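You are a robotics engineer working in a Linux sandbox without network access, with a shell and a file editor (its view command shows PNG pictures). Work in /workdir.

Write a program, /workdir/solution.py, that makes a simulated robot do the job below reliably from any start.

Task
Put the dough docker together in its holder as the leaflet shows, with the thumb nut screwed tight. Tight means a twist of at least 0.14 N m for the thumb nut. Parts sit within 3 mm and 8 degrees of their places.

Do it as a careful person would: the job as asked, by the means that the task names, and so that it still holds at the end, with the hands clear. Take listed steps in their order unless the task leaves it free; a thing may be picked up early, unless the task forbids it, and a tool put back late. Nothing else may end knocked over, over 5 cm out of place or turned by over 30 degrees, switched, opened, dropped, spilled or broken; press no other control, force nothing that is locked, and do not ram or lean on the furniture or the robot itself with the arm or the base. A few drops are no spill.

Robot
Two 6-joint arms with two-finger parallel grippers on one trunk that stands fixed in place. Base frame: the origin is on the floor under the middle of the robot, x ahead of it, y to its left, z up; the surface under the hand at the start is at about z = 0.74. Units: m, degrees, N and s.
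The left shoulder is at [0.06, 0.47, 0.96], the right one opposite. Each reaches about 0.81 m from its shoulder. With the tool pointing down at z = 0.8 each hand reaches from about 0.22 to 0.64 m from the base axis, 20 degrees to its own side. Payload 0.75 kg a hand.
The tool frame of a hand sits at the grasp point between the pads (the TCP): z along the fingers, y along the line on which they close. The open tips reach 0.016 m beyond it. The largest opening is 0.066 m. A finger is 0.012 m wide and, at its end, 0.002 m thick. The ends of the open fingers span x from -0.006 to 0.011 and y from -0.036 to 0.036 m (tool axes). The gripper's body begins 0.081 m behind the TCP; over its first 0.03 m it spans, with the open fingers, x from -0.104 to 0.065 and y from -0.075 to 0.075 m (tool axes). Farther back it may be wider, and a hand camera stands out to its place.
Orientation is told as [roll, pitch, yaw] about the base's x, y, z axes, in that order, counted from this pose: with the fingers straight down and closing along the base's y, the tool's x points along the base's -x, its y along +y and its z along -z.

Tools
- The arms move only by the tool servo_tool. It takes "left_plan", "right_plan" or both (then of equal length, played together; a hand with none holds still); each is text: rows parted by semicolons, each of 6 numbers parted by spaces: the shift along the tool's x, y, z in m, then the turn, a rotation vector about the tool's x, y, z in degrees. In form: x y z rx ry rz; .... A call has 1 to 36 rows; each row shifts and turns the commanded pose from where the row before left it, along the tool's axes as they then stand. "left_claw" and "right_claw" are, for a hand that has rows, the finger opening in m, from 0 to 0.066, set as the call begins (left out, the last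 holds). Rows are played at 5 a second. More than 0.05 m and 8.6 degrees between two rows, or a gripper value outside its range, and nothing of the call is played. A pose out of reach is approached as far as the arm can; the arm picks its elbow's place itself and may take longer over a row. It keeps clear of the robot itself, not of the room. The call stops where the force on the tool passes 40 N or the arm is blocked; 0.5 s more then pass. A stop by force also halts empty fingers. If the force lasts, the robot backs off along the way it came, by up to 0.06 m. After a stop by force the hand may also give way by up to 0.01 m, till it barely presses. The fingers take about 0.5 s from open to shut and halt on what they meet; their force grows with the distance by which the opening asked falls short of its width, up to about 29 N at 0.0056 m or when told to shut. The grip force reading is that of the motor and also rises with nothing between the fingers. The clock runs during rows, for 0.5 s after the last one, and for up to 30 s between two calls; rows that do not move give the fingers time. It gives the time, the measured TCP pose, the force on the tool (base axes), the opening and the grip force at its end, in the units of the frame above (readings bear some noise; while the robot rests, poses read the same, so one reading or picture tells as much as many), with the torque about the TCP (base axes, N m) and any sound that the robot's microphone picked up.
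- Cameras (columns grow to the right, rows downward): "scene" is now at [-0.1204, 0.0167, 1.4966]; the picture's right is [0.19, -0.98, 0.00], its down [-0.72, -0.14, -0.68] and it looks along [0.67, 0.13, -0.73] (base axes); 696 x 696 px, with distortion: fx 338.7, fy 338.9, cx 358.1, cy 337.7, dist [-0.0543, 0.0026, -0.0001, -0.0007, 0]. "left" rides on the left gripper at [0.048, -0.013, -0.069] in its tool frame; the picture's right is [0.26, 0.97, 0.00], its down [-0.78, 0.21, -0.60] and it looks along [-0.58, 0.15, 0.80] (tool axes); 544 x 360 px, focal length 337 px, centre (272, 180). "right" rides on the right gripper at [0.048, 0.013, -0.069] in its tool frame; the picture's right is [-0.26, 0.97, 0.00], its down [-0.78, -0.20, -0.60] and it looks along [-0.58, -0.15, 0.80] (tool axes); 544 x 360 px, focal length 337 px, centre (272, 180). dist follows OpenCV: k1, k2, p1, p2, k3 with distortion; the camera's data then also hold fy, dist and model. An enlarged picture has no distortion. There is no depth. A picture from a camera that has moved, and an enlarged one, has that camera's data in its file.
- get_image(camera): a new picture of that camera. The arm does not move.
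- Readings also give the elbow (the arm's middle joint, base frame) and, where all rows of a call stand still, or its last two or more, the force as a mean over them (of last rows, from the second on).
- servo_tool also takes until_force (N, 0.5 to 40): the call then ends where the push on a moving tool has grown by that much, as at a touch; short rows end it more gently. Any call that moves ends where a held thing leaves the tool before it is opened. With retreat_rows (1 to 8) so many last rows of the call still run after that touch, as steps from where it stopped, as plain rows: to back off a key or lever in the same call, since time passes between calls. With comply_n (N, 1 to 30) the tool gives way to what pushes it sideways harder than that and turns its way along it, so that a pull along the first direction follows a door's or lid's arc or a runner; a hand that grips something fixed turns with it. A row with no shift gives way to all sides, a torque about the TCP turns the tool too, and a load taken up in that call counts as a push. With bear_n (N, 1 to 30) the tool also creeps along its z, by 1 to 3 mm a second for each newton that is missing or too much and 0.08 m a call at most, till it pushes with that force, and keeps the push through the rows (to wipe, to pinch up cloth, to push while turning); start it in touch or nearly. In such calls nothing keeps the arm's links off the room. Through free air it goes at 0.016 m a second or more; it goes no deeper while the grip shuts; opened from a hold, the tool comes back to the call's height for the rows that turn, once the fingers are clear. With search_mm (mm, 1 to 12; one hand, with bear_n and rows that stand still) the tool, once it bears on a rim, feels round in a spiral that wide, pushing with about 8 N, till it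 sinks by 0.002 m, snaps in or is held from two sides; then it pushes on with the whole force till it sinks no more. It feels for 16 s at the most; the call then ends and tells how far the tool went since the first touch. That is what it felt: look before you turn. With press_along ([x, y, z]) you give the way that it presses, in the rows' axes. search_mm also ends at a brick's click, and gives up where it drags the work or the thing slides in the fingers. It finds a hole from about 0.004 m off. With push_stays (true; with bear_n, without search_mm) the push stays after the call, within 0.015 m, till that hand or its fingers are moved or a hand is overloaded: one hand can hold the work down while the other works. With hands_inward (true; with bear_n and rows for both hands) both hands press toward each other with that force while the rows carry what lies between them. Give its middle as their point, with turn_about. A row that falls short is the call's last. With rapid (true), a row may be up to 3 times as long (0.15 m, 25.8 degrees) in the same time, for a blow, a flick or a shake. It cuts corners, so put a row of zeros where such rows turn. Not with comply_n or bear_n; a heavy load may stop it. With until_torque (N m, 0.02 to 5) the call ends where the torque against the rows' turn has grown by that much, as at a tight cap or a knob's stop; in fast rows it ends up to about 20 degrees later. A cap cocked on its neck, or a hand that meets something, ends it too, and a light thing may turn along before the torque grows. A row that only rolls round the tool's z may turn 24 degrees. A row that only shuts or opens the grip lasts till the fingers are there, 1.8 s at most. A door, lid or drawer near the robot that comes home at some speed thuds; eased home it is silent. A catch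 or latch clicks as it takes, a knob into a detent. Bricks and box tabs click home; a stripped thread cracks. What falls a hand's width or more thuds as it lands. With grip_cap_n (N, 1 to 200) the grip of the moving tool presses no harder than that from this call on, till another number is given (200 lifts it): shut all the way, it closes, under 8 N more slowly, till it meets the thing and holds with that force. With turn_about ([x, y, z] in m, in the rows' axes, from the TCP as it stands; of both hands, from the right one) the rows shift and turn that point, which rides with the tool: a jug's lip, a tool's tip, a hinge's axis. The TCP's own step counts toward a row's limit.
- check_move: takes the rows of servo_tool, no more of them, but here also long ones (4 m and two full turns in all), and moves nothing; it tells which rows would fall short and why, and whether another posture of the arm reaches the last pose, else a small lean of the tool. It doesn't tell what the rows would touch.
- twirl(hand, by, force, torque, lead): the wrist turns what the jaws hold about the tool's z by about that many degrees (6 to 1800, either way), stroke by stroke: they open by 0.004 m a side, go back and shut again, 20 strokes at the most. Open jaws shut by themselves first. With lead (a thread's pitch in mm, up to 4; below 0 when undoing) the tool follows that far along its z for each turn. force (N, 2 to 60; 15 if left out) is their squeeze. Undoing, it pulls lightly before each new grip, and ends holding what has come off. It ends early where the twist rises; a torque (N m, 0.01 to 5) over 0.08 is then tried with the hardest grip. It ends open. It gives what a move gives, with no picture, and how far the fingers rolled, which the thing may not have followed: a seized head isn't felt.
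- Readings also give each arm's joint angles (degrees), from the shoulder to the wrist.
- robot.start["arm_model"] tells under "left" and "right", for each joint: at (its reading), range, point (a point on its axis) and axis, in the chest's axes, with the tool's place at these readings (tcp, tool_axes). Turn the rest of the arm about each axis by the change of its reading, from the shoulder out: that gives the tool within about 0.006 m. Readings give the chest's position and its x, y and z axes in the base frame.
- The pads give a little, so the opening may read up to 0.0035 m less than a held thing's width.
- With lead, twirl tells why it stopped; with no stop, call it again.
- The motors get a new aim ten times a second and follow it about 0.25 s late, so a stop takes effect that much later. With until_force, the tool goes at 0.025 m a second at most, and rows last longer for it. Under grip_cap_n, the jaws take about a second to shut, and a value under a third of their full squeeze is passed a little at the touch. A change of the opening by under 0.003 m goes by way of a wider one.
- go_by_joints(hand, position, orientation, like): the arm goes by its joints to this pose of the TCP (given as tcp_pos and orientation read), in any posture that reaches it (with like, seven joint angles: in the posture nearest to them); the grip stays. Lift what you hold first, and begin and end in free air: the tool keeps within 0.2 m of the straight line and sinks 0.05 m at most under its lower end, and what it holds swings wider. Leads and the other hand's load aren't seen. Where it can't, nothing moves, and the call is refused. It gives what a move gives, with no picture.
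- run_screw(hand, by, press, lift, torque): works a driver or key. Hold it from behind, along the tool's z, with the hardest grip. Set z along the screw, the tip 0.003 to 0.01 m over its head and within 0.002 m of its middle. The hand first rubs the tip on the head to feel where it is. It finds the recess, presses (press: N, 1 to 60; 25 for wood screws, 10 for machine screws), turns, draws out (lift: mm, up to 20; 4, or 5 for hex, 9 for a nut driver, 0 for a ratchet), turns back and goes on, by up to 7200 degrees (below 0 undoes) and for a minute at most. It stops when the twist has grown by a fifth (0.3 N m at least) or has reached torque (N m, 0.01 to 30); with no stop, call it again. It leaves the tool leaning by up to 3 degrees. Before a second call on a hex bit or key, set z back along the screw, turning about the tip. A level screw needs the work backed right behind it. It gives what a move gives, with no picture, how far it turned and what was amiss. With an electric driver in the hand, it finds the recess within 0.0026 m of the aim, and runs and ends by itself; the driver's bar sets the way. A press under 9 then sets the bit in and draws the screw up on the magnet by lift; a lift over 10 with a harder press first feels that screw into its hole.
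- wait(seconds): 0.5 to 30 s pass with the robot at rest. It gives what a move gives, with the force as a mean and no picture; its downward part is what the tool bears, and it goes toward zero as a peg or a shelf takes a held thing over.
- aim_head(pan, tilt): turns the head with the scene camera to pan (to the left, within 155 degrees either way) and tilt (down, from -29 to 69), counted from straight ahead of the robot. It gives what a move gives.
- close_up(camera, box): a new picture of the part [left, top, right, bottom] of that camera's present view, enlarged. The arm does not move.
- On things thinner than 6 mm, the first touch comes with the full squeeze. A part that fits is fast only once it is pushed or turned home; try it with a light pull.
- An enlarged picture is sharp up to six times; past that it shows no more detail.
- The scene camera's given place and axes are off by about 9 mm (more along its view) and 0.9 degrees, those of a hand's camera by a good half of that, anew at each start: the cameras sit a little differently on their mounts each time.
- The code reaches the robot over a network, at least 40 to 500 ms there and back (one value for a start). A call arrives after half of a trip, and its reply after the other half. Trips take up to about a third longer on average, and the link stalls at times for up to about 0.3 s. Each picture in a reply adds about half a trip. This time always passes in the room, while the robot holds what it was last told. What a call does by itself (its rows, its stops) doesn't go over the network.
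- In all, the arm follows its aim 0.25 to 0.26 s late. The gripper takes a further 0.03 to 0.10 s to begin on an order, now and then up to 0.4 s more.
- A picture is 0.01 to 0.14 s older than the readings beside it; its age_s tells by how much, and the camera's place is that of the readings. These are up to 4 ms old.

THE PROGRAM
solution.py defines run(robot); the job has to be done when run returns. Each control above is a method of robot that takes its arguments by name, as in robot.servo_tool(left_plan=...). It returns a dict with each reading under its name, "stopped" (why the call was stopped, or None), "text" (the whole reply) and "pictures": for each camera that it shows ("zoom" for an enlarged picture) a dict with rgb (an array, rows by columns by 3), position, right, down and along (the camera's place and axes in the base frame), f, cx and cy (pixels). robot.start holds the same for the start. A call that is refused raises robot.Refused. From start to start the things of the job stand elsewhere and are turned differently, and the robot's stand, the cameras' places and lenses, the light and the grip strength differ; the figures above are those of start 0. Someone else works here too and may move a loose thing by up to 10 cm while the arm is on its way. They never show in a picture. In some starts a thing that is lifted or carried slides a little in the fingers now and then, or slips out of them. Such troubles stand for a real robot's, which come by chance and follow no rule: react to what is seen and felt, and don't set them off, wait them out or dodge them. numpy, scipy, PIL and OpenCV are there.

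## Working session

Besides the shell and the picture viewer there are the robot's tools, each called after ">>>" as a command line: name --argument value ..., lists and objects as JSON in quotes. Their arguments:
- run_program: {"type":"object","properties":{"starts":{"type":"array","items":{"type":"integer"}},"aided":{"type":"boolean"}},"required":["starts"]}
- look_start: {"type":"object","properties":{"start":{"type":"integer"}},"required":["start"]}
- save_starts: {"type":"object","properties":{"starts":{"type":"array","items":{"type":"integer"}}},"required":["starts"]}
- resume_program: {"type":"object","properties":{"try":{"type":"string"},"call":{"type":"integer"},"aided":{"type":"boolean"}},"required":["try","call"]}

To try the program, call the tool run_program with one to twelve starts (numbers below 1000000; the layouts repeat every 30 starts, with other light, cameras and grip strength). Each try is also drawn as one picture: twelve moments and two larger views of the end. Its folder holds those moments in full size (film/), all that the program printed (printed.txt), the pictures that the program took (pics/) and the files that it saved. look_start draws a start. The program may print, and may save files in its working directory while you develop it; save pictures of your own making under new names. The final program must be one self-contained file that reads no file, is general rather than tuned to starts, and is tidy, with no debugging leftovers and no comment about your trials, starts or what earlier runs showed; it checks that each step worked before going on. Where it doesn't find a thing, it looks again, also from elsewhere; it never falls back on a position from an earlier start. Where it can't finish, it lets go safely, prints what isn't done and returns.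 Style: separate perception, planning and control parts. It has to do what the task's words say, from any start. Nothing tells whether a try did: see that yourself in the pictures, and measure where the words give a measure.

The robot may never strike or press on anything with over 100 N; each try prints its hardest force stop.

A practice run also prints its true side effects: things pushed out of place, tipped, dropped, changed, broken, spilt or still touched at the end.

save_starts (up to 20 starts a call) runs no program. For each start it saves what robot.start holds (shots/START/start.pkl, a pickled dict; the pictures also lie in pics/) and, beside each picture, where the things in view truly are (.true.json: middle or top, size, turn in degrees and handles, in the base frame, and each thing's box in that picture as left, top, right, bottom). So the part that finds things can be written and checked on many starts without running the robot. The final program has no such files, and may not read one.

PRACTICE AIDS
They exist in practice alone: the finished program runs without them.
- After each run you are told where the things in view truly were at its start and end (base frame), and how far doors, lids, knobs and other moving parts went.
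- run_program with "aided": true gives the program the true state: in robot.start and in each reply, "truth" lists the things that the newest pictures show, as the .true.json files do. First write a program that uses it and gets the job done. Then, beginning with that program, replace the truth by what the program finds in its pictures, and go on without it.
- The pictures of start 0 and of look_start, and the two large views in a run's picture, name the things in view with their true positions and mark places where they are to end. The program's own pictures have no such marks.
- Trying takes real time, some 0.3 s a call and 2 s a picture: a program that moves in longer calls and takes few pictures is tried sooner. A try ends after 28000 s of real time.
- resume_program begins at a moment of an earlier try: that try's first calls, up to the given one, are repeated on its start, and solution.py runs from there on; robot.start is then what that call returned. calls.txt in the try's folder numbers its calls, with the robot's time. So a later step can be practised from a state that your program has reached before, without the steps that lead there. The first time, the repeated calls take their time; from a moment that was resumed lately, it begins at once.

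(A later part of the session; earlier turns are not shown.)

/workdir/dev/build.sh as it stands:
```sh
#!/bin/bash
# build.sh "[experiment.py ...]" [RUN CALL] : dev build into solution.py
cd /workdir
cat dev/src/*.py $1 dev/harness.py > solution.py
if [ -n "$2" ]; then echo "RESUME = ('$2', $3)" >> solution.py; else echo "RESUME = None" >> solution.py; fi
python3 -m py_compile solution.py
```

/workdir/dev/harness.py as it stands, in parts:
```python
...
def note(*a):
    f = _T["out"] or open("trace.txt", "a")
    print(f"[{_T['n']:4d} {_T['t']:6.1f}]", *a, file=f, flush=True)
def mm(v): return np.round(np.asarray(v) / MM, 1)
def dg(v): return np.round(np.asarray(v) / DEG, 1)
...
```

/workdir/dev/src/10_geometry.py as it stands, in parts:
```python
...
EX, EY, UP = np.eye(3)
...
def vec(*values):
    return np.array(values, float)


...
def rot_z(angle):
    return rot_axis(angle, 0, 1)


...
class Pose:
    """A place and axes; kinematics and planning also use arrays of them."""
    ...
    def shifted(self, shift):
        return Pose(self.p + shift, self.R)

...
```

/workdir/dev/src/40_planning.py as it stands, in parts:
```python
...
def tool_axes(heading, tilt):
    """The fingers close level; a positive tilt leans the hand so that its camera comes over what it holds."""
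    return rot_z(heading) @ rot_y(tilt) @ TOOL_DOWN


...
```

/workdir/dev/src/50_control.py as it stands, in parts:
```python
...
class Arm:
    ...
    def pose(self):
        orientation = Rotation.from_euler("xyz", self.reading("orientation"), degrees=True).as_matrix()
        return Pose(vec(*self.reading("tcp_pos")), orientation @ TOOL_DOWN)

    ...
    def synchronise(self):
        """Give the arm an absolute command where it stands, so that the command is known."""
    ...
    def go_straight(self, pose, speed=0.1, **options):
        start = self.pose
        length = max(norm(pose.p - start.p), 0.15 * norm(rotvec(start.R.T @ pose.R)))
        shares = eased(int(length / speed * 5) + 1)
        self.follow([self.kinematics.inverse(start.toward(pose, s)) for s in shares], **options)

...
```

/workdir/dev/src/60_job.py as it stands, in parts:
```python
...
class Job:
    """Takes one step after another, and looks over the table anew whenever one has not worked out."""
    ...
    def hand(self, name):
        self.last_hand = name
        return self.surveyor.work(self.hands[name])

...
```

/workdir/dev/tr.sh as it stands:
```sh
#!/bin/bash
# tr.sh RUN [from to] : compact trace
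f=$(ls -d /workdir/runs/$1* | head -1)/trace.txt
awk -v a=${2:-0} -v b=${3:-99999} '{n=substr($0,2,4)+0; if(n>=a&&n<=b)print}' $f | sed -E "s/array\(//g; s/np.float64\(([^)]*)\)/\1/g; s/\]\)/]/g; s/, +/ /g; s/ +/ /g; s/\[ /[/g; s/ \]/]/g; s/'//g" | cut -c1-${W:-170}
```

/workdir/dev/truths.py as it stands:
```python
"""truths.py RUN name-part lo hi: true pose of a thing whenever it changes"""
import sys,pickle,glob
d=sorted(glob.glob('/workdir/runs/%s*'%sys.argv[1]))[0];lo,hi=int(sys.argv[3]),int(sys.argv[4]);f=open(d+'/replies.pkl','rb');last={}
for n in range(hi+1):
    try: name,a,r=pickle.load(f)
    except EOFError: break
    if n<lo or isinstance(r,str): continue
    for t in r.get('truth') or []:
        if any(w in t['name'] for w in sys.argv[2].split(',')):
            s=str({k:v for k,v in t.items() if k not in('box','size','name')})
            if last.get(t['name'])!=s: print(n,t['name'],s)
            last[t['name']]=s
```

```bash
cd /workdir && cat dev/src/40_planning.py
```

```text
# ======================================================================================
# Planning: clearance, grasps and paths
# ======================================================================================

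def hand_spheres(opening):
    """Spheres that cover the hand, in the tool's frame: rows of x, y, z and radius. The fingers come first."""
    spheres = []
    for side, depth in itertools.product((1, -1), (1.3, 5, 10, 16, 24, 33, 44, 56, 69, 82)):
        radius = (2 + 0.33 * min(depth, 60)) / 2
        rear, front = max(-3.1 - 0.353 * depth, -25), min(6.8 + 0.353 * depth, 33)
        for x in np.linspace(rear + 0.7 * radius, front - 0.7 * radius, 4):
            spheres.append((x, side * (opening / 2 / MM + 0.095 * depth + radius), 16 - depth, radius))
    spheres += [(x, y, z, 6) for x in (-25, 1, 27) for y in np.linspace(-70, 70, 12) for z in (-80, -99)]
    spheres += [(56, -11, -84, 17), (56, 11, -84, 17), (40, 0, -108, 22), (-50, 0, -112, 25), (-90, 0, -120, 37),
                (0, 0, -125, 45), (0, 0, -165, 42), (0, 0, -200, 45)]
    return np.array(spheres) * MM


FINGER_SPHERES = 80


def load_spheres(load):
    rim = radial(np.arange(12) * 30 * DEG) * (load.kind.radius - load.kind.height / 2)
    return np.c_[load.pose.out(rim), np.full(12, load.kind.height / 2)]


def tool_axes(heading, tilt):
    """The fingers close level; a positive tilt leans the hand so that its camera comes over what it holds."""
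    return rot_z(heading) @ rot_y(tilt) @ TOOL_DOWN


def grasp_pose(kind, middle, axes):
    """The tool's pose that puts the pads on an upright part with the fingertips just above its foot."""
    cosine = -axes[..., 2, 2]
    tips = (3.5 if kind is NUT else 1.7) * MM + 5 * MM * np.sqrt(np.maximum(1 - cosine ** 2, 0))
    touch = np.maximum(kind.height / 2, tips + MM)
    on_pad = FINGER_END - ((touch - tips) / cosine)[..., None] * UP
    return Pose(middle + (touch - kind.height / 2)[..., None] * UP - (axes @ on_pad[..., None])[..., 0], axes)


def touch_lead(kind, direction):
    """Where a fingertip goes, from a part's middle, to move it that way: into its bore, or else behind it."""
    return 2 * MM * UP - (kind.radius + 9 * MM) * direction if kind is NUT else (kind.height / 2 - 2 * MM) * UP


def grasp_opening(kind):
    return min(2 * kind.radius + 13 * MM, FULL_OPENING)


@dataclass
class Grasp:
    """How to take a part or put it down: the hand comes from `back` beyond a point just above it."""
    hand: str
    heading: float
    tilt: float
    back: np.ndarray
    cost: float


@dataclass
class Station:
    """How the hand stands at the axle; with the nut it turns clockwise from there by `stroke`."""
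    heading: float
    tilt: float
    stroke: float
    cost: float


@dataclass
class Drag:
    """How to move a part along the table by `shift`, with one corner of an open finger `lead` from its middle."""
    hand: str
    axes: np.ndarray
    corner: np.ndarray
    lead: np.ndarray
    back: np.ndarray
    shift: np.ndarray
    cost: float

    def pose(self, part):
        return Pose(part.pose.p + self.lead - self.axes @ self.corner, self.axes)


class Planner:
    """Plans for one arm among the solids that it is given."""

    LOW = vec(-110, -60, 18, -150, 17, -168) * DEG
    HIGH = vec(110, 79.5, 158, 150, 122, 168) * DEG
    HEADINGS = np.arange(72) * 5 * DEG
    TILTS = np.arange(-45, 41, 5) * DEG
    THREADING_TILTS = np.arange(10, 41, 5) * DEG
    SCREWING_TILTS = np.arange(-40, 21, 5) * DEG

    def __init__(self, hand, kinematics, camera_mount):
        self.hand, self.kinematics, self.camera_mount = hand, kinematics, camera_mount
        foot = kinematics.shoulder * vec(1, 1, 0)
        self.body = [DECK, Solid.post(foot, 0.112, 0.92), Solid.post(foot, 0.075, 1.03)]
        self.random = np.random.default_rng(0)
        self.failures = []

    def strain(self, q):
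        """How awkward a posture is: infinite beyond the limits, high near a stretched elbow or a straight wrist."""
        allowed = ((q > self.LOW) & (q < self.HIGH)).all(-1)
        room = np.minimum(q - self.LOW, self.HIGH - q) / (vec(10, 6, 30, 40, 20, 16) * DEG)
        return np.where(allowed, (np.maximum(1 - room, 0) ** 2).sum(-1) * 2, np.inf)

    def clearance(self, q, spheres, solids, tips_down=False):
        """The least room around the hand and forearm, less what the hand's true place may be off."""
        elbow, wrist, tool = self.kinematics.links(q)
        forearm = wrist[:, None] + vec(0.2, 0.4, 0.6, 0.8)[:, None] * (elbow - wrist)[:, None]
        points = np.concatenate([spheres[:, :3] @ tool.R.swapaxes(1, 2) + tool.p[:, None], forearm], 1)
        doubt = MM + 0.06 * np.minimum(np.linalg.norm(spheres[:, :3] - FINGER_END, axis=1), 0.13)
        radii = np.r_[spheres[:, 3] + doubt, [0.05] * 4]
        room = (points[..., 2] - TABLE_Z - radii)[:, FINGER_SPHERES if tips_down else 0:].min(1)
        flat = points.reshape(-1, 3)
        columns = np.ascontiguousarray(flat.T, np.float32)
        reach = np.tile(radii + AMPLE_ROOM, len(q)).astype(np.float32)
        room = np.minimum(room, AMPLE_ROOM)
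        for solid in solids + self.body:
            low, high = solid.bounds
            near = np.flatnonzero((columns[2] - reach < high[2]) & (columns[0] - reach < high[0]) & (columns[0] + reach > low[0]))
            near = near[(columns[1, near] - reach[near] < high[1]) & (columns[1, near] + reach[near] > low[1])]
            np.minimum.at(room, near // len(radii), solid.distance(flat[near]) - radii[near % len(radii)])
        return room

    def pose_costs(self, poses, spheres, solids, tips_down=False, live=None, spare=0.0):
        """The cost of each of an array of tool poses; infinite where the arm can't take it."""
        q = self.kinematics.inverse(poses)
        cost = self.strain(q)
        if live is not None:
            cost[~live] = np.inf
        valid = np.isfinite(cost)
        if valid.any():
            room = self.clearance(q[valid], spheres, solids, tips_down)
            cost[valid] += np.where(room > 0, 5 * np.exp((spare - np.abs(room)) / (4 * MM)), np.inf)
        return cost

    def sight_costs(self, poses, part, solids, live):
        """A cost for each pose from which the hand's camera would see the part badly."""
        axes = poses.R[live]
        eye = poses.p[live] + axes @ self.camera_mount.p
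        local = ((part.pose.p - eye)[:, None] @ axes @ self.camera_mount.R)[:, 0]
        outside = ((np.abs(local[:, :2]) + part.kind.radius + 6 * MM) / local[:, 2:] - FIELD_OF_VIEW).max(1)
        shares = np.linspace(0.15, 0.8, 9)
        points = eye[:, None] + shares[:, None] * (part.pose.p - eye)[:, None]
        near = [solid for solid in solids if solid.distance(part.pose.p.copy()) < 0.13] or solids
        gaps = np.min([solid.distance(points) for solid in near], 0)
        cost = np.zeros(len(live))
        cost[live] = 20 * np.maximum(outside, 0) + 3 * np.clip(1 - gaps / (shares * part.kind.radius), 0, 2).max(1) ** 2
        return cost

    def failure_costs(self, place, headings):
        """A cost for the headings that have failed at that place."""
        return sum(2.0 * (np.abs(wrap(headings - heading)) < 25 * DEG) for spot, heading in self.failures if norm(spot - place) < 25 * MM)

    def approaches(self, near, part, spheres, solids, live):
        """For each of an array of poses, the best way back from it to a roomy place, and that way's cost."""
        backs = HOVER * unit(np.vstack([UP] + [UP + lean * radial(np.arange(0, 360, 40) * DEG) for lean in (0.45, 1.2)]))
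        index = np.flatnonzero(live)
        axes = np.repeat(near.R[index], len(backs), 0)
        halfway, hover = [Pose((near.p[index, None] + share * backs).reshape(-1, 3), axes) for share in (0.4, 1)]
        costs = self.pose_costs(halfway, spheres, solids)
        costs = np.maximum(costs, self.pose_costs(hover, spheres, solids, live=np.isfinite(costs), spare=HOVER_ROOM))
        costs = (costs + self.sight_costs(hover, part, solids, np.isfinite(costs))).reshape(len(index), len(backs))
        costs += 1 - backs[:, 2] / HOVER + np.abs(near.R[index, :, 1] @ backs.T) / HOVER
        choice, cost = np.zeros(len(live), int), np.full(len(live), np.inf)
        choice[index], cost[index] = costs.argmin(1), costs.min(1) / 2
        return backs[choice], cost

    def grasps(self, part, solids, tilts):
        """The best way to take a part at each tilt."""
        kind = part.kind
        heading, tilt = [x.ravel() for x in np.meshgrid(self.HEADINGS, tilts)]
        at = grasp_pose(kind, part.pose.p, tool_axes(heading, tilt))
        near = at.shifted(near_rise(kind) * UP)
        spheres = hand_spheres(grasp_opening(kind))
        cost = self.pose_costs(at, spheres, solids, True)
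        cost = np.maximum(cost, self.pose_costs(near, spheres, solids, True, np.isfinite(cost)))
        cost += self.sight_costs(near, part, solids, np.isfinite(cost)) + self.failure_costs(part.pose.p, heading)
        runner_up = np.sort(cost.reshape(len(tilts), -1), 1)[:, 1].repeat(len(self.HEADINGS))
        backs, extra = self.approaches(near, part, spheres, solids, np.isfinite(cost) & (cost <= runner_up))
        cost = cost + extra
        best = [min(np.flatnonzero(tilt == t), key=cost.__getitem__) for t in tilts]
        return [Grasp(self.hand, heading[i], tilt[i], backs[i], cost[i]) for i in best if np.isfinite(cost[i])]

    def reach_costs(self, kind, places, tilts):
        """For each place, the least strain with which the hand gets there, whatever may stand in its way."""
        heading, tilt = [x.ravel() for x in np.meshgrid(self.HEADINGS[::3], tilts)]
        at = grasp_pose(kind, places[:, None], tool_axes(heading, tilt))
        return self.strain(self.kinematics.inverse(Pose(at.p, np.broadcast_to(at.R, at.p.shape + (3,))))).min(1)

    def station(self, kind, tilt, tip, headings):
        """The best of the headings for putting a part over the axle, and for guiding it down or turning it."""
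        def costs(turned, drop):
            at = grasp_pose(kind, tip + (kind.height / 2 - drop) * UP, tool_axes(headings - turned, np.full(len(headings), tilt)))
            q = self.kinematics.inverse(at)
            return self.strain(q) + 0.2 * np.abs(q[:, 3])

        stations = []
        leaning = ((tilt - (0 if kind is NUT else 20 * DEG)) / ((28 if kind is NUT else 18) * DEG)) ** 2
        for stroke, extra in ((180 * DEG, 0), (135 * DEG, 0.3), (90 * DEG, 1), (45 * DEG, 5)) if kind is NUT else ((0, 0),):
            poses = [(0, -0.025)] + ([(t, 0.005) for t in np.linspace(-12 * DEG, stroke, 12)] if stroke else [(0, 0), (0, GUIDED)])
            each = np.array([costs(*pose) for pose in poses])
            cost = (each.mean(0) + each.max(0)) / 2 + extra + leaning + self.failure_costs(tip, headings)
            stations.append(Station(headings[cost.argmin()], tilt, stroke, cost.min()))
        return min(stations, key=lambda station: station.cost)

    def touches(self, part, lead, side, solids):
        """Ways to set a corner of one open finger so far from the part's middle, as drags of no length."""
        spheres, top = hand_spheres(FULL_OPENING), part.pose.p + lead
        solids = solids + [part.solid] * (part.kind is NUT)
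        angles = self.random.uniform((-180, -55, -55), (180, 55, 55), (4000, 3)) * DEG
        for spread in (10, 5, 2.5, 0):
            axes = rot_z(angles[:, 0]) @ rot_axis(angles[:, 1], 1, 2) @ rot_y(angles[:, 2]) @ TOOL_DOWN
            rises = axes[:, 2]
            corners = FINGER_END + side * (FULL_OPENING / 2 + MM) * EY - 4.9 * MM * np.sign(rises[:, :1]) * EX
            pointed = (np.abs(rises[:, 0]) > 0.2) & (side * rises[:, 1] < 0.04) & (rises[:, 2] < -0.5)
            at = Pose(top - (axes @ corners[..., None])[..., 0], axes)
            cost = self.pose_costs(at, spheres - vec(0, 0, 0, spread * MM), solids, True, pointed, spread * MM)
            cost += self.sight_costs(at, part, solids, np.isfinite(cost)) / 2
            if spread:
                best = angles[np.argsort(cost)[:60]]
                angles = np.vstack([best + self.random.normal(size=best.shape) * spread * DEG * (k > 0) for k in range(10)])
        near = at.shifted(touch_rise(part.kind) * UP)
        cost = np.maximum(cost, self.pose_costs(near, spheres, solids, True, np.isfinite(cost)))
        backs, extra = self.approaches(near, part, spheres, solids, np.isfinite(cost) & (cost <= np.sort(cost)[50]))
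        cost = cost + extra
        return [Drag(self.hand, axes[i], corners[i], lead, backs[i], np.zeros(3), cost[i])
                for i in np.argsort(cost)[:100] if np.isfinite(cost[i])]

    def drag(self, part, touches, shift, solids):
        """The best of the touches for drawing a part by that shift and leaving it there, or None."""
        if not touches:
            return None
        at = Pose(np.array([t.pose(part).p for t in touches]), np.array([t.axes for t in touches]))
        worst = np.zeros(len(touches))
        for offset in [shift + HOVER / 2 * UP] + list(np.linspace(shift, 0 * shift, int(norm(shift) / 0.015) + 2)):
            worst = np.maximum(worst, self.pose_costs(at.shifted(offset), hand_spheres(FULL_OPENING), solids, True, np.isfinite(worst)))
        return cheapest(replace(touch, shift=shift, cost=(touch.cost + cost) / 2) for touch, cost in zip(touches, worst))

    def guided_depth(self, seat, room, solids):
        """How far, up to `room`, the hand can go down the axle with a part."""
        depths = np.linspace(min(room, GUIDED), 18 * MM, 8)
        poses = Pose(seat.p - depths[:, None] * UP, np.broadcast_to(seat.R, (8, 3, 3)))
        q = self.kinematics.inverse(poses)
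        clear = (self.clearance(q, hand_spheres(FULL_OPENING), solids) > MM) & np.isfinite(self.strain(q))
        return depths[clear.argmax() if clear.any() else -1]

    def within_reach(self, pose):
        """The pose, leant about the fingertips as little as keeps the elbow bent."""
        pivot = pose.out(FINGER_END)
        for _ in range(16):
            q = self.kinematics.inverse(pose)
            if q[2] > self.LOW[2] - 2 * DEG and q[1] < self.HIGH[1]:
                break
            pose = pose.turned(turn(0.5 * DEG * unit(np.cross(self.kinematics.shoulder - pivot, pose.axis))), pivot)
        return pose

    def lookouts(self, middle, solids):
        """Tool poses, well above all things, from which the hand's camera looks down around that point."""
        count = 2500
        places = middle * vec(1, 1, 0) + self.random.uniform((-0.2, -0.25, 1.0), (0.2, 0.25, 1.03), (count, 3))
        poses = Pose(places, tool_axes(self.random.uniform(0, 360, count) * DEG, self.random.uniform(-10, 35, count) * DEG))
        costs = self.pose_costs(poses, hand_spheres(FULL_OPENING) + vec(0, 0, 0, 15 * MM), solids)
        return [Pose(poses.p[i], poses.R[i]) for i in np.flatnonzero(costs < 0.5)[:250]]

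    def is_free(self, a, b, spheres, solids, room):
        count = int(np.abs((b - a) * vec(0.7, 0.7, 0.5, 0.25, 0.25, 0.13)).sum() / 0.012) + 2
        return self.clearance(np.linspace(a, b, count), spheres, solids).min() > room

    def route(self, start, goal, spheres, solids):
        """Joint waypoints of a clear way from start to goal, or None."""
        ends = self.clearance(np.array([start, goal]), spheres, solids)
        rooms = np.minimum(ends - 1.5 * MM, TRAVEL_ROOM)
        if self.is_free(start, goal, spheres, solids, TRAVEL_ROOM):
            return [start, goal]
        exits = [self.way_out(q, spheres, solids, room) for q, room in zip((start, goal), rooms)]
        if None in exits:
            return None
        middle = self.connect(exits[0][-1], exits[1][-1], spheres, solids)
        return middle and exits[0][:-1] + middle + exits[1][-2::-1]

    def way_out(self, q, spheres, solids, room):
        """Waypoints from a narrow place to one with room to travel, climbing the clearance."""
        way = [q]
        for _ in range(14):
            here = self.clearance(way[-1][None], spheres, solids)[0]
            if here > TRAVEL_ROOM + 4 * MM:
                return way
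            steps = way[-1] + self.random.normal(size=(60, 6)) * vec(1, 1, 1.5, 3, 3, 4) * DEG
            steps = steps[((steps > np.minimum(self.LOW, q)) & (steps < np.maximum(self.HIGH, q))).all(1)]
            for i in np.argsort(-self.clearance(steps, spheres, solids))[:5]:
                if self.is_free(way[-1], steps[i], spheres, solids, room):
                    way.append(steps[i])
                    break
        return None

    def connect(self, a, b, spheres, solids):
        """The shortest of some clear ways between two roomy postures, by way of raised ones."""
        def length(way):
            return np.abs(np.diff(way, axis=0) / JOINT_SPEEDS).max(1).sum()

        def raised(q, spread):
            step = self.random.normal(size=6) * vec(8, 8, 10, 10, 10, 15) * spread * DEG
            return np.clip(q + step - vec(0, 1, 0.4, 0, -0.6, 0) * self.random.uniform(3, 30) * DEG, self.LOW, self.HIGH)

        for spread in (0.3, 1, 2):
            ways = [[a, b]] + [[a, raised(a + self.random.uniform() * (b - a), spread), b] for _ in range(25)]
            ways += [[a, raised(a, spread), raised(b, spread), b] for _ in range(40)]
            for way in sorted(ways, key=length):
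                if all(self.is_free(p, q, spheres, solids, TRAVEL_ROOM) for p, q in zip(way, way[1:])):
                    return way
        return None


HOVER = 45 * MM
HOVER_ROOM = 4 * MM
GUIDED = 70 * MM
FIELD_OF_VIEW = vec(0.8, 0.53)
TRAVEL_ROOM = 18 * MM
AMPLE_ROOM = 26 * MM
JOINT_SPEEDS = vec(22, 22, 28, 40, 40, 40) * DEG


def near_rise(kind):
    """How far above the grasp the fingertips clear the part's top."""
    return kind.height + 4 * MM


def touch_rise(kind):
    """The same above the place from which a fingertip moves the part."""
    return (13 if kind is NUT else 8) * MM
```

```bash
cd /workdir && grep -h "grip pin" runs/016*/trace.txt runs/017*/trace.txt | awk '{print $(NF-4), $(NF-3)}' | tr '\n' ';'; echo; python3 dev/truths.py 017_start0 "pin wheel" 340 356 | grep -v "0.[78][0-9]*\], 'yaw.*tilt': 0" | cut -c1-160 | tail -20; W=200 dev/tr.sh 017_start0 20 36; cat dev/src/22_shapes.py | head -60
```

```text
55.4 10.4;55.4 9.9;55.0 10.3;55.0 10.6;54.5 9.8;55.4 9.2;54.3 9.7;54.0 9.8;54.1 9.4;55.4 10.4;55.4 10.4;55.0 10.7;55.0 9.5;53.8 11.0;53.4 11.2;40.7 10.2;53.9 10.1;54.6 9.5;53.9 9.5;55.0 9.9;55.0 10.0;43.6 9.5;55.3 11.3;53.9 9.8;55.3 11.0;54.9 10.9;54.9 11.2;54.9 10.3;
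353 pin wheel {'centre': [0.399, 0.17, 0.817], 'yaw': -1.0, 'tilt': 1, 'foot_top_z': [0.81, 0.823]}
353 pin wheel {'centre': [0.397, 0.17, 0.86], 'yaw': -2.0, 'tilt': 1, 'foot_top_z': [0.854, 0.867]}
353 pin wheel {'centre': [0.399, 0.17, 0.795], 'yaw': 174.0, 'tilt': 1, 'foot_top_z': [0.788, 0.801]}
353 pin wheel {'centre': [0.398, 0.17, 0.838], 'yaw': 29.0, 'tilt': 1, 'foot_top_z': [0.832, 0.845]}
353 pin wheel {'centre': [0.397, 0.17, 0.882], 'yaw': -60.0, 'tilt': 1, 'foot_top_z': [0.875, 0.889]}
354 pin wheel {'centre': [0.399, 0.17, 0.817], 'yaw': -1.0, 'tilt': 1, 'foot_top_z': [0.81, 0.823]}
354 pin wheel {'centre': [0.397, 0.17, 0.86], 'yaw': -2.0, 'tilt': 1, 'foot_top_z': [0.854, 0.867]}
354 pin wheel {'centre': [0.399, 0.17, 0.795], 'yaw': 174.0, 'tilt': 1, 'foot_top_z': [0.788, 0.801]}
354 pin wheel {'centre': [0.398, 0.17, 0.838], 'yaw': 29.0, 'tilt': 1, 'foot_top_z': [0.832, 0.845]}
354 pin wheel {'centre': [0.397, 0.17, 0.882], 'yaw': -60.0, 'tilt': 1, 'foot_top_z': [0.875, 0.889]}
355 pin wheel {'centre': [0.399, 0.17, 0.817], 'yaw': -1.0, 'tilt': 1, 'foot_top_z': [0.81, 0.823]}
355 pin wheel {'centre': [0.397, 0.17, 0.86], 'yaw': -2.0, 'tilt': 1, 'foot_top_z': [0.854, 0.867]}
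355 pin wheel {'centre': [0.399, 0.17, 0.795], 'yaw': 174.0, 'tilt': 1, 'foot_top_z': [0.788, 0.801]}
355 pin wheel {'centre': [0.398, 0.17, 0.838], 'yaw': 29.0, 'tilt': 1, 'foot_top_z': [0.832, 0.845]}
355 pin wheel {'centre': [0.397, 0.17, 0.882], 'yaw': -60.0, 'tilt': 1, 'foot_top_z': [0.875, 0.889]}
356 pin wheel {'centre': [0.399, 0.17, 0.817], 'yaw': -1.0, 'tilt': 1, 'foot_top_z': [0.81, 0.823]}
356 pin wheel {'centre': [0.397, 0.17, 0.86], 'yaw': -2.0, 'tilt': 1, 'foot_top_z': [0.854, 0.867]}
356 pin wheel {'centre': [0.399, 0.17, 0.795], 'yaw': 174.0, 'tilt': 1, 'foot_top_z': [0.788, 0.801]}
356 pin wheel {'centre': [0.398, 0.17, 0.838], 'yaw': 29.0, 'tilt': 1, 'foot_top_z': [0.832, 0.845]}
356 pin wheel {'centre': [0.397, 0.17, 0.882], 'yaw': -60.0, 'tilt': 1, 'foot_top_z': [0.875, 0.889]}
[21 36.2] + thumb nut [313.8 -21.1 750.]
[21 36.2] + wheel spacer [323.6 277.5 744.9]
[21 36.2] + wheel spacer [375. -108. 744.9]
[21 36.2] + pin wheel [450.1 239.4 746.]
[21 36.2] + pin wheel [366.7 416.2 746.]
[21 36.2] + end bush [594.1 -158.7 745.5]
[21 36.2] + wheel spacer [263.1 99.2 744.9]
[21 36.2] + pin wheel [507. 428.2 746.]
[21 36.2] + wheel spacer [267.2 476.6 744.9]
[21 36.2] + end bush [249.4 -129.5 745.5]
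[21 36.2] + pin wheel [229.8 314.5 746.]
[21 36.2] + pin wheel [539.4 230.9 746.]
[21 36.2] + wheel spacer [509. 56.8 744.9]
[21 36.2] survey 0 0 1 0
[23 47.8] holder by hand 0.65 ([415. 179.1 744.4] [0.6 -0.9])
[23 47.8] + pin wheel [218.3 224.9 746.]
[23 47.8] survey 0 0 0 0
[23 47.8] tidy wheel spacer [375. -108. 744.9] Relay 0.5 [310. -126.3 744.9]
[25 57.5] fit wheel spacer 0.96 ([5. -1.3 2.2] [0.7 0.3] -0.0) {rim: 1.0 bore: 1.0 exit: 0.58 foot: 1.0}
[26 59.2] miss [-0. 0.2 -0.9] F [-2.5 -2.7 0.6]
[27 59.2] fit wheel spacer 0.0 None {}
[28 59.2] fit wheel spacer 0.0 None {}
[30 61.7] TROUBLE the wheel spacer cant be made out from close by
[30 61.7] tidy wheel spacer [375. -108. 744.9] Relay 0.5 [310. -126.3 744.9]
[32 65.2] fit wheel spacer 0.0 None {}
[33 65.2] + wheel spacer [324.9 -96.7 744.9]
[33 65.2] TROUBLE a wheel spacer is not where it was
[33 65.2] tidy end bush [594.1 -158.7 745.5] Relay 1.6 [270. -66.3 745.5]
[36 75.9] fit end bush 0.99 ([3.7 0.4 -0.7] [-0.5 -1.1] -0.0) {rim: 1.0 bore: 1.0 exit: 0.92}


# ---- The outlines of the things ------------------------------------------------------

def finger_corners(opening, side):
    """Corners of one finger: the two at its end on the pad, the one at its back, and the same 50 mm up."""
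    y = opening / 2 / MM
    corners = vec((6.75, y, 16), (-3.06, y, 16), (6.75, y + 2, 16),
                  (24.4, y + 4.8, -34), (-20.7, y + 4.8, -34), (17.0, y + 23.2, -34))
    return corners * vec(1, side, 1) * MM


def fingers_shape(opening):
    def shape(eye):
        edges = []
        for side in (1, -1):
            front, rear, back, _, rear_up, back_up = finger_corners(opening, side)
            edges += [line(front + 0.1 * (rear - front), front + 0.9 * (rear - front), UP - side * EY, 12, -1, side),
                      line(rear + 0.04 * (rear_up - rear), rear + 0.6 * (rear_up - rear), -side * EY, 14, -1, side),
                      line(back + 0.04 * (back_up - back), back + 0.5 * (back_up - back), EX + UP, 14, -1, side)]
        return Outline.joined(edges)
    return shape


def bore_outline(top, eye):
    """The bore's upper edge, and its lower one as far as that shows through."""
    upper = circle(BORE_RADIUS, top - CHAMFER, 32, 0, "bore")
    lower = circle(BORE_RADIUS, CHAMFER - top, 32, 0, "exit")
    at_upper = lower.points + (eye - lower.points) * (2 * (top - CHAMFER) / (eye[2] + top - CHAMFER))
    edges = [lower.where(np.hypot(at_upper[:, 0], at_upper[:, 1]) < BORE_RADIUS - 0.5 * MM)]
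    if eye[2] - top > 1.1 * np.hypot(eye[0], eye[1]):
        return Outline.joined(edges + [upper])
    return Outline.joined(edges + [facing(upper, eye, -1, 0), facing(circle(BORE_RADIUS + CHAMFER, top, 32, 0, "bore"), eye, 0.5)])


def ring_shape(kind):
    def shape(eye):
        r, top = kind.radius, kind.height / 2
        oblique = np.hypot(eye[0], eye[1]) > 2.0 * r
        edges = [circle(r - 0.1 * MM, top - 0.3 * MM, 64, 1, "rim"), bore_outline(top, eye)]
        if oblique:
            edges.append(facing(circle(r, -top + 0.4 * MM, 48, 1, "foot"), eye, 0.2))
        return Outline.joined(edges)
    return shape


def wheel_shape(eye):
    top = WHEEL.height / 2
    edges = [circle(HUB_RADIUS - 0.2 * MM, top, 72, 1, "rim"), bore_outline(top, eye)]
    for out in radial(np.arange(12) * WHEEL.period):
        pin = Outline.joined([rod_sides(19 * MM * out, 26.5 * MM * out, 2.6 * MM, 1.7 * MM, eye, 4, 0, "pins")])
        at_top = pin.points + (eye - pin.points) * ((top - pin.points[:, 2:]) / (eye[2] - pin.points[:, 2:]))
        edges.append(pin.where(np.hypot(at_top[:, 0], at_top[:, 1]) > HUB_RADIUS + 0.5 * MM))
    return Outline.joined(edges)


def nut_shape(eye):
    """The silhouette of the fluted knob: the far half of its shoulder and the near half of its foot."""
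    angles = np.arange(96) * 2 * np.pi / 96
    out = radial(angles)
```

```bash
cd /workdir
cat > dev/x30.py <<'E'

def run(robot):
    job = Job(robot); hand = job.hands["left"]; arm = hand.arm
    arm.synchronise()
    home = Pose(vec(0.45, 0.3, 1.02), tool_axes(0.0, 0.0))
    arm.go_straight(home, rest=1)
    def updown(tag):
        for dz in (-0.03, 0.0, -0.03, 0.0):
            arm.go_straight(home.shifted(dz * UP), rest=1)
            note(tag, dz, mm(arm.pose.p - home.p - dz * UP), "lag", dg(arm.command - arm.joints))
    updown("before")
    for opt in ({"until_force": 0.5}, {"until_torque": 0.02}):
        arm.go_straight(home.shifted(-0.03 * UP), rest=1)
        try:
            arm.go_straight(Pose(home.p + 0.02 * UP, rot_z(-0.6) @ home.R), 0.03, **opt)
            note("no stop")
        except Stopped as e:
            note("stopped", e, mm(arm.pose.p))
        updown("after")
        arm.synchronise()
        updown("synced")
E
dev/build.sh dev/x30.py
```

```text
(no output)
```

>>> run_program --starts '[0]' --aided true

```text
start 0: the program ran to its end; ended at 42 s after 29 calls; force stops 0; side effects: none; picture: runs/018_start0/film.png
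truly, at the start (base frame, m): end bush middle [0.599, -0.159, 0.745], turned 2.0 degrees; pin wheel middle [0.222, 0.221, 0.746], turned -2.0 degrees; wheel spacer middle [0.269, 0.471, 0.745], turned 8.0 degrees; pin wheel middle [0.369, 0.412, 0.746], turned 83.0 degrees; wheel spacer middle [0.327, 0.273, 0.745], turned -48.0 degrees; pin wheel middle [0.453, 0.236, 0.746], turned 40.0 degrees; wheel spacer middle [0.38, -0.11, 0.745], turned 77.0 degrees; pin wheel middle [0.509, 0.425, 0.746], turned -175.0 degrees; wheel spacer middle [0.267, 0.095, 0.745], turned -99.0 degrees; pin wheel middle [0.542, 0.229, 0.746], turned 96.0 degrees; wheel spacer middle [0.513, 0.055, 0.745], turned 0.0 degrees; pin wheel middle [0.233, 0.309, 0.746], turned -74.0 degrees; end bush middle [0.255, -0.132, 0.745], turned -15.0 degrees; thumb nut middle [0.319, -0.024, 0.75], turned -105.0 degrees; docker frame middle [0.4, 0.074, 0.842], turned -90.0 degrees; flower batter mould middle [0.375, -0.29, 0.759], turned -110.0 degrees
truly, at the end (base frame, m): end bush middle [0.599, -0.159, 0.745], turned 2.0 degrees; pin wheel middle [0.222, 0.221, 0.746], turned -2.0 degrees; wheel spacer middle [0.269, 0.471, 0.745], turned 8.0 degrees; pin wheel middle [0.369, 0.412, 0.746], turned 83.0 degrees; wheel spacer middle [0.327, 0.273, 0.745], turned -48.0 degrees; pin wheel middle [0.453, 0.236, 0.746], turned 40.0 degrees; wheel spacer middle [0.38, -0.11, 0.745], turned 77.0 degrees; pin wheel middle [0.509, 0.425, 0.746], turned -175.0 degrees; wheel spacer middle [0.267, 0.095, 0.745], turned -99.0 degrees; pin wheel middle [0.542, 0.229, 0.746], turned 96.0 degrees; wheel spacer middle [0.513, 0.055, 0.745], turned 0.0 degrees; pin wheel middle [0.233, 0.309, 0.746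], turned -74.0 degrees; end bush middle [0.255, -0.132, 0.745], turned -15.0 degrees; thumb nut middle [0.319, -0.024, 0.75], turned -105.0 degrees; docker frame middle [0.4, 0.074, 0.842], turned -90.0 degrees; flower batter mould middle [0.375, -0.29, 0.759], turned -110.0 degrees
```

```bash
cd /workdir && dev/tr.sh 018_start0; cat dev/src/42_strategy.py dev/src/54_survey.py
```

```text
[3 5.2] before -0.03 [0. 2.1 -1.1] lag [-0.1 0.1 -0.3 -0.1 0. -0.2]
[4 6.6] before 0.0 [-1.6 0.7 0.7] lag [-0.1 -1.9 -0.9 -0.1 0.1 -0.1]
[5 7.9] before -0.03 [-2.5 -0.4 -1.8] lag [0.4 0.2 -0.7 -0.2 0.2 0.4]
[6 9.3] before 0.0 [-1. 0.6 0.1] lag [0.3 -2.2 -0.6 -0.1 -0.1 0.5]
[8 11.7] STOP stopped in row 1 (left hand): the force on the tool changed by as much as was asked; the commanded pose now lies on the rows line as far along as the tool g
[8 11.7] stopped the left arm fell short: stopped in row 1 (left hand): the force on the tool changed by as much as was asked; the commanded pose now lies on the rows lin
[10 13.4] after -0.03 [-0.8 -0.7 -1.] lag [0.3 -0.2 -0.7 -0.1 -0.2 0.2]
[11 14.8] after 0.0 [1.6 3. -0.7] lag [-0.1 -2.6 -0.2 -0. -0.3 -0.1]
[12 16.2] after -0.03 [0.6 1.7 -0.3] lag [-0.4 -0.2 0.2 0. -0.4 -0.3]
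[13 17.6] after 0.0 [-1. -2.3 0.6] lag [-0.1 -2.3 -0.2 -0. -0.3 0.2]
[15 19.7] synced -0.03 [-0.9 0. -2.3] lag [0.2 -0.2 -0.2 0.1 -0.1 0.1]
[16 21.1] synced 0.0 [0.5 1.4 -0.6] lag [-0. -2.5 -0.3 0.1 -0.3 -0.1]
[17 22.4] synced -0.03 [0.3 0.5 -1.3] lag [-0.3 -0.2 -0. 0.1 -0.1 -0.4]
[18 23.8] synced 0.0 [-0.1 -0.3 -1.2] lag [-0.3 -2.3 -0.6 0.1 0.1 -0.4]
[20 29.1] no stop
[21 31.3] after -0.03 [-0.1 -1. -1.6] lag [-0.1 -0.3 0. 0. -0.1 -0.2]
[22 32.7] after 0.0 [-0.4 1.1 -1.] lag [0.1 -2.2 -0.7 0.2 0.1 -0.]
[23 34.2] after -0.03 [0. -0.2 -3.3] lag [-0.1 -0.2 -0.4 0. 0.3 0.2]
[24 35.6] after 0.0 [-1.8 -0.1 -0.7] lag [0.2 -2.1 -0.8 0.1 -0. -0.]
[26 37.7] synced -0.03 [-0.5 -0.8 -1.8] lag [-0. -0.3 -0. 0.1 -0.2 -0.1]
[27 39.1] synced 0.0 [-0.8 -0.4 -2.4] lag [0.3 -2.4 -0.7 -0.4 0.1 0.2]
[28 40.5] synced -0.03 [0. 0.4 -1.] lag [0.1 -0.3 0.2 -0. -0.5 0.2]
[29 41.8] synced 0.0 [-1. -0.6 -2.2] lag [-0.1 -2.1 -1.1 0.3 0.5 0.1]


# ---- Choosing what to do next ----------------------------------------------------------

@dataclass
class Transfer:
    """Take a part from the table to the axle."""
    part: Part
    grasp: Grasp
    station: Station
    cost: float


@dataclass
class Relay:
    """Take a part to a handier spot on the table."""
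    part: Part
    grasp: Grasp
    spot: np.ndarray
    placing: Grasp
    cost: float


class Strategy:
    """Chooses the part, the hand and the way. Parts that lie awkwardly are moved while the axle is still bare."""

    DETOUR = 2.5

    def __init__(self, world, planners):
        self.world, self.planners = world, planners
        self._stations = {}

    def stations(self, planner, kind, turned=0.0):
        """The usable station at each tilt. A wheel, `turned` so far in the hand, is to end with its pins in line."""
        headings = planner.HEADINGS if kind is not WHEEL else wrap(self.world.holder.yaw - turned, kind.period) + np.arange(12) * kind.period
        key = (planner.hand, len(planner.failures), kind, round(headings[0], 3), *np.round(self.world.tip, 3))
        if key not in self._stations:
            tilts = planner.SCREWING_TILTS if kind is NUT else planner.THREADING_TILTS
            stations = [planner.station(kind, tilt, self.world.tip, headings) for tilt in tilts]
            self._stations[key] = {station.tilt: station for station in stations if np.isfinite(station.cost)}
        return self._stations[key]

    def transfers(self, part, solids):
        found = []
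        for planner in self.planners.values():
            tilts = list(self.stations(planner, part.kind))
            for grasp in planner.grasps(part, solids, tilts) if tilts else ():
                station = self.stations(planner, part.kind, part.pose.yaw - grasp.heading).get(grasp.tilt)
                if station:
                    found.append(Transfer(part, grasp, station, grasp.cost + station.cost))
        return found

    def transfer_cost(self, part, solids):
        """By how much the best transfer of a part is worse than that of one that lies ideally."""
        ideal = min(s.cost for planner in self.planners.values() for s in self.stations(planner, part.kind).values())
        return min([transfer.cost for transfer in self.transfers(part, solids)] + [np.inf]) - ideal

    def lifts(self, part, solids):
        """All ways to take the part up, the best first."""
        grasps = [g for planner in self.planners.values() for g in planner.grasps(part, solids, planner.TILTS)]
        return sorted(grasps, key=lambda grasp: grasp.cost + (grasp.tilt / (50 * DEG)) ** 2)

    def free_spots(self, part, room):
        """Places on the table with so much room around the part, the nearest first."""
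        world = self.world
        x, y = np.meshgrid(np.arange(0.25, world.leaflet.p[0], 0.02), world.holder.p[1] + np.arange(-0.34, 0.3, 0.02))
        spots = np.c_[x.ravel(), y.ravel(), np.full(x.size, TABLE_Z + part.kind.height / 2)]
        gaps = np.min([solid.distance(spots) for solid in world.solids(part)], 0)
        spots = spots[gaps > part.kind.radius + room]
        return spots[np.argsort(np.linalg.norm(spots - part.pose.p, axis=1))]

    def handy(self, kind, spots):
        """Which spots lie well within the reach of a hand that also gets to the axle."""
        costs = [planner.reach_costs(kind, spots, [tilt]) + station.cost
                 for planner in self.planners.values() for tilt, station in self.stations(planner, kind).items()]
        return np.min(costs, 0) < np.min(costs) + 0.8

    def relay_with(self, part, grasp):
        """Where to put down a part that is held with that grasp, or None."""
        planner, world = self.planners[grasp.hand], self.world
        spots = self.free_spots(part, 30 * MM)
        strain = planner.reach_costs(part.kind, spots, [grasp.tilt])
        spots = spots[self.handy(part.kind, spots) & (strain < strain.min() + 1.5)]
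        relays = []
        for spot in spots[::len(spots) // 12 + 1]:
            placed = Part(part.kind, Pose(spot))
            for placing in planner.grasps(placed, world.solids(part), [grasp.tilt]):
                onward = self.transfer_cost(placed, world.solids(part, len(STACK)))
                relays.append(Relay(part, grasp, spot, placing, grasp.cost + placing.cost / 2 + onward))
            if relays and relays[-1].cost < grasp.cost + 0.7:
                break
        return cheapest(relays)

    def relay(self, part):
        lifts = self.lifts(part, self.world.solids(part))
        return next(filter(None, (self.relay_with(part, grasp) for grasp in lifts[:4])), None)

    def drag(self, part):
        """A way to draw the part along the table to where it can be taken up, or None."""
        world, kind = self.world, part.kind
        solids = world.solids(part)

        @cache
        def touches(planner, *lead):
            return [touch for side in (1, -1) for touch in planner.touches(part, vec(*lead), side, solids)]

        drags = []
        for direction in radial(np.arange(24) * 15 * DEG):
            way = part.pose.p + np.arange(0, 0.24, 0.01)[:, None] * direction
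            gaps = np.min([solid.distance(way + 3 * MM * UP) for solid in solids], 0) - kind.radius
            blocked = np.flatnonzero(gaps < np.minimum(gaps[0] + (np.arange(len(way)) - 1) * MM, 4 * MM))
            for spot in way[4:min([len(way), *blocked]):3]:
                drag = cheapest(planner.drag(part, touches(planner, *touch_lead(kind, direction)), spot - part.pose.p, solids)
                                for planner in self.planners.values())
                if drag is None:
                    break
                lifts = self.lifts(Part(kind, Pose(spot)), solids)
                if lifts:
                    drags.append(replace(drag, cost=drag.cost + lifts[0].cost + 8 * norm(drag.shift)))
                    if lifts[0].cost < 1:
                        break
        return cheapest(drags)

    def tidying(self, part):
        """A relay or a drag that makes the part easier to bring to the axle, or None."""
        direct = self.transfer_cost(part, self.world.solids(part, len(STACK)))
        if direct < self.DETOUR + 1:
            return None
        relay = self.relay(part)
        bound = min(direct, relay.cost + self.DETOUR) if relay else direct
        drag = self.drag(part) if bound > 3 * self.DETOUR else None
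        if drag and drag.cost + self.DETOUR < bound:
            return drag
        return relay if bound < direct else None

    def next_transfer(self, hand):
        """The best transfer of the kind of part that comes next; the hand that is at work is preferred."""
        parts = [part for part in self.world.parts if part.kind is ASSEMBLY[self.world.count]]
        transfers = [transfer for part in parts for transfer in self.transfers(part, self.world.solids(part))]
        return min(transfers, key=lambda transfer: transfer.cost - 0.5 * (transfer.grasp.hand == hand), default=None)


def cheapest(plans):
    return min((plan for plan in plans if plan and np.isfinite(plan.cost)), key=lambda plan: plan.cost, default=None)


# ---- Looking over the table ----------------------------------------------------------------

class Surveyor:
    """Fills the world with what the head's camera and the hands' cameras show."""

    def __init__(self, link, world, hands):
        self.world, self.hands = world, hands
        self.scene = SceneCamera(link)

    def work(self, hand):
        """Get the other arm out of this one's way."""
        for other in self.hands.values():
            if other is not hand:
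                other.park()
        return hand

    def find_holder(self):
        for pan in (0, 25, -25):
            self.scene.aim(pan * DEG)
            whole = self.scene.whole()
            guesses = holder_guesses(whole)
            fit = fit_holder(whole, guesses, 12 * MM, 0.015) if guesses else None
            note("holder", fit and (round(fit.support, 2), mm(fit.pose.p)))  #DEV
            if fit and fit.support > 0.6:
                return fit.pose
        raise Trouble("the holder is not to be seen")

    def anchor(self):
        """Find the holder and the leaflet, and bring the head's camera into line with the arms' readings."""
        world, scene = self.world, self.scene
        scene.correction, world.holder = ORIGIN, None
        rough = self.find_holder()
        scene.aim(np.arctan2(rough.p[1], rough.p[0] + 0.1))
        whole = scene.whole()
        view = scene.close(whole, whole.project(rough.out(vec(80, 0, 80) * MM)), 0.16 * whole.scale(rough.p))
        seen, leaflet = fit_holder(view, [rough], 15 * MM, 0.012), fit_leaflet(whole, rough)
        note("anchor", round(seen.support, 2), round(leaflet.support, 2))  #DEV
        if seen.support < 0.6 or leaflet.support < 0.6:
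            raise Trouble("the holder or its leaflet can't be made out")
        world.holder, world.leaflet = on_table(view, seen.pose), on_table(whole, leaflet.pose)
        try:
            place = self.holder_by_hand()
        except Trouble:
            world.holder = None
            raise
        world.holder = Pose(vec(*place[:2], TABLE_Z), world.holder.R)
        scene.correction = world.holder @ seen.pose.inverse()
        whole.pose = scene.correction @ whole.pose
        world.leaflet = on_table(whole, scene.correction @ leaflet.pose)
        note("holder", mm(world.holder.p), dg(world.holder.yaw), "leaflet", mm(world.leaflet.p), dg(world.leaflet.yaw))  #DEV

    def holder_by_hand(self):
        """The holder's place as a hand finds it from above."""
        holder = self.world.holder
        marks = holder.out(vec(*itertools.product((-60, 80, 220), (-60, 60), (0,)), (0, 0, 193)) * MM)
        options = sorted(self.lookouts(holder.p), key=lambda option: norm((option[1].p - holder.p)[:2])
                         - in_sight(option[0].camera.outlook(option[1]), marks).mean())
        for hand, pose in options[:30:10]:
            self.work(hand).travel(pose, FULL_OPENING)
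            seen = self.holder_in(hand.camera.whole())
            if seen:
                return hand.camera.trued(seen.p, seen.axis)
        raise Trouble("no hand finds the holder")

    def holder_in(self, view):
        """The holder's pose in a hand camera's view, or None."""
        holder = self.world.holder
        if in_sight(view, holder.out(vec((0, 0, 0), (80, 0, 0), (160, 0, 0)) * MM)).sum() < 2:
            return None
        guesses = [Pose(holder.p + k * UP, holder.R @ rot_z(yaw * DEG)) for k in (0, -0.015, 0.015) for yaw in (0, -5, 5)]
        fit = fit_holder(view, guesses, 0.06, 0.06)
        note("   holder by hand", round(fit.support, 2), fit.pose and (mm(fit.pose.p), dg(fit.pose.axis[:2])))  #DEV
        show("holder", view, holder_shape, fit.pose, behind_fingers, "%.2f" % fit.support)  #DEV
        return fit.pose if fit.support > 0.63 else None

    def lookouts(self, middle):
        return [(hand, pose) for hand in self.hands.values() for pose in hand.planner.lookouts(middle, self.world.solids())]

    def table_points(self):
        """Places on the table at which a loose part may lie."""
        world = self.world
        x, y = np.meshgrid(np.arange(0.2, 0.78, 0.015), world.holder.p[1] + np.arange(-0.42, 0.39, 0.015))
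        points = np.c_[x.ravel(), y.ravel(), np.full(x.size, TABLE_Z + 8 * MM)]
        return points[np.min([solid.distance(points) for solid in world.fixtures()], 0) > 12 * MM]

    def survey(self):
        """Find the missing parts: first with the head's camera, then with a hand's where that could not see."""
        world = self.world
        self.work(None)
        if world.holder is None:
            self.anchor()
            self.work(None)
        whole, points, hiding = self.scene.whole(), self.table_points(), world.fixtures() + [DECK]
        known, world.parts = world.parts, []
        world.enter(distinct([item for view in self.scene.tiles(whole, points) for item in spot_parts(view, world.fixtures())]))
        world.enter([part for part in known if not clearly_seen(whole, part.pose.p[None], hiding)[0]])
        doubt = np.where(clearly_seen(whole, points, hiding), 0.03, 1.0)
        doubt *= np.exp(-np.maximum(np.linalg.norm(points - world.holder.p, axis=1) - 0.2, 0) / 0.15)
        for _ in range(8):
            note("survey", *[world.missing(kind) for kind in KINDS])  #DEV
            if world.complete:
                return
            self.search(points, doubt)

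    def search(self, points, doubt):
        """Look with a hand from where most of the doubtful places show, and lower the doubt about those."""
        world, hiding = self.world, self.world.fixtures() + [DECK]
        likeliest = np.argsort(-doubt * self.hands["left"].planner.random.uniform(0.5, 1, len(doubt)))[:200]
        options = self.lookouts(points[likeliest[0]]) + self.lookouts(world.holder.p)[::3]
        hand, pose = max(options, key=lambda o: doubt[likeliest] @ in_sight(o[0].camera.outlook(o[1]), points[likeliest], hiding))
        self.work(hand).travel(pose, FULL_OPENING)
        view = hand.camera.whole()
        seen = self.holder_in(view)
        if seen:
            view.pose, view.tool = [world.holder @ seen.inverse() @ pose for pose in (view.pose, view.tool)]
        parts = distinct(spot_parts(view, world.fixtures()))
        offsets = [known.pose.p - part.pose.p for part in parts for known in world.parts
                   if known.kind is part.kind and norm(known.pose.p - part.pose.p) < 30 * MM]
        offset = np.median(offsets, 0) if offsets and not seen else 0
        world.enter([Part(part.kind, part.pose.shifted(offset)) for part in parts])
        doubt[clearly_seen(view, points, hiding)] *= 0.05


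def clearly_seen(view, points, solids):
    """Which places show in the view with enough around them to make out a part."""
    return np.all([in_sight(view, points + 18 * MM * offset, solids) for offset in (0, EX, -EX, EY, -EY)], 0)
```

```bash
cd /workdir && cat > dev/x30.py <<'E'

def run(robot):
    job = Job(robot); hand = job.hands["left"]; arm = hand.arm
    arm.synchronise()
    home = Pose(vec(0.45, 0.335, 0.85), tool_axes(0.0, 0.0))
    arm.go_straight(Pose(vec(0.45, 0.335, 1.05), home.R), rest=1)
    arm.go_straight(home, rest=1)
    def updown(tag):
        for dz in (0.0, -0.03, 0.0, -0.03):
            arm.go_straight(home.shifted(dz * UP), rest=1)
            note(tag, dz, mm(arm.pose.p - home.p - dz * UP), "lag", dg(arm.command - arm.joints))
    updown("before")
    for z in np.arange(0.775, 0.73, -0.003):
        arm.go_straight(Pose(vec(0.45, 0.335, z), home.R), 0.03, rest=1)
        if arm.push > 12: break
    note("touch", z, mm(arm.pose.p), arm.push, "lag", dg(arm.command - arm.joints))
    try:
        arm.go_straight(Pose(vec(0.45, 0.335, z), rot_z(-0.6) @ home.R), 0.02, until_torque=0.02)
        note("no stop")
    except Stopped as e:
        note("stopped", e, mm(arm.pose.p))
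    updown("after")
    arm.synchronise()
    updown("synced")
E
dev/build.sh dev/x30.py
```

```text
(no output)
```

>>> run_program --starts '[0]'

```text
start 0: the program ran to its end; ended at 35 s after 25 calls; force stops 0; side effects: none; picture: runs/019_start0/film.png
truly, at the start (base frame, m): end bush middle [0.599, -0.159, 0.745], turned 2.0 degrees; pin wheel middle [0.222, 0.221, 0.746], turned -2.0 degrees; wheel spacer middle [0.269, 0.471, 0.745], turned 8.0 degrees; pin wheel middle [0.369, 0.412, 0.746], turned 83.0 degrees; wheel spacer middle [0.327, 0.273, 0.745], turned -48.0 degrees; pin wheel middle [0.453, 0.236, 0.746], turned 40.0 degrees; wheel spacer middle [0.38, -0.11, 0.745], turned 77.0 degrees; pin wheel middle [0.509, 0.425, 0.746], turned -175.0 degrees; wheel spacer middle [0.267, 0.095, 0.745], turned -99.0 degrees; pin wheel middle [0.542, 0.229, 0.746], turned 96.0 degrees; wheel spacer middle [0.513, 0.055, 0.745], turned 0.0 degrees; pin wheel middle [0.233, 0.309, 0.746], turned -74.0 degrees; end bush middle [0.255, -0.132, 0.745], turned -15.0 degrees; thumb nut middle [0.319, -0.024, 0.75], turned -105.0 degrees; docker frame middle [0.4, 0.074, 0.842], turned -90.0 degrees; flower batter mould middle [0.375, -0.29, 0.759], turned -110.0 degrees
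truly, at the end (base frame, m): end bush middle [0.599, -0.159, 0.745], turned 2.0 degrees; pin wheel middle [0.222, 0.221, 0.746], turned -2.0 degrees; wheel spacer middle [0.269, 0.471, 0.745], turned 8.0 degrees; pin wheel middle [0.369, 0.412, 0.746], turned 83.0 degrees; wheel spacer middle [0.327, 0.273, 0.745], turned -48.0 degrees; pin wheel middle [0.453, 0.236, 0.746], turned 40.0 degrees; wheel spacer middle [0.38, -0.11, 0.745], turned 77.0 degrees; pin wheel middle [0.509, 0.425, 0.746], turned -175.0 degrees; wheel spacer middle [0.267, 0.095, 0.745], turned -99.0 degrees; pin wheel middle [0.542, 0.229, 0.746], turned 96.0 degrees; wheel spacer middle [0.513, 0.055, 0.745], turned 0.0 degrees; pin wheel middle [0.233, 0.309, 0.746], turned -74.0 degrees; end bush middle [0.255, -0.132, 0.745], turned -15.0 degrees; thumb nut middle [0.319, -0.024, 0.75], turned -105.0 degrees; herb dip middle [0.43, 0.555, 0.755], turned -90.0 degrees; tomato dip middle [0.34, 0.555, 0.755], turned -90.0 degrees
```

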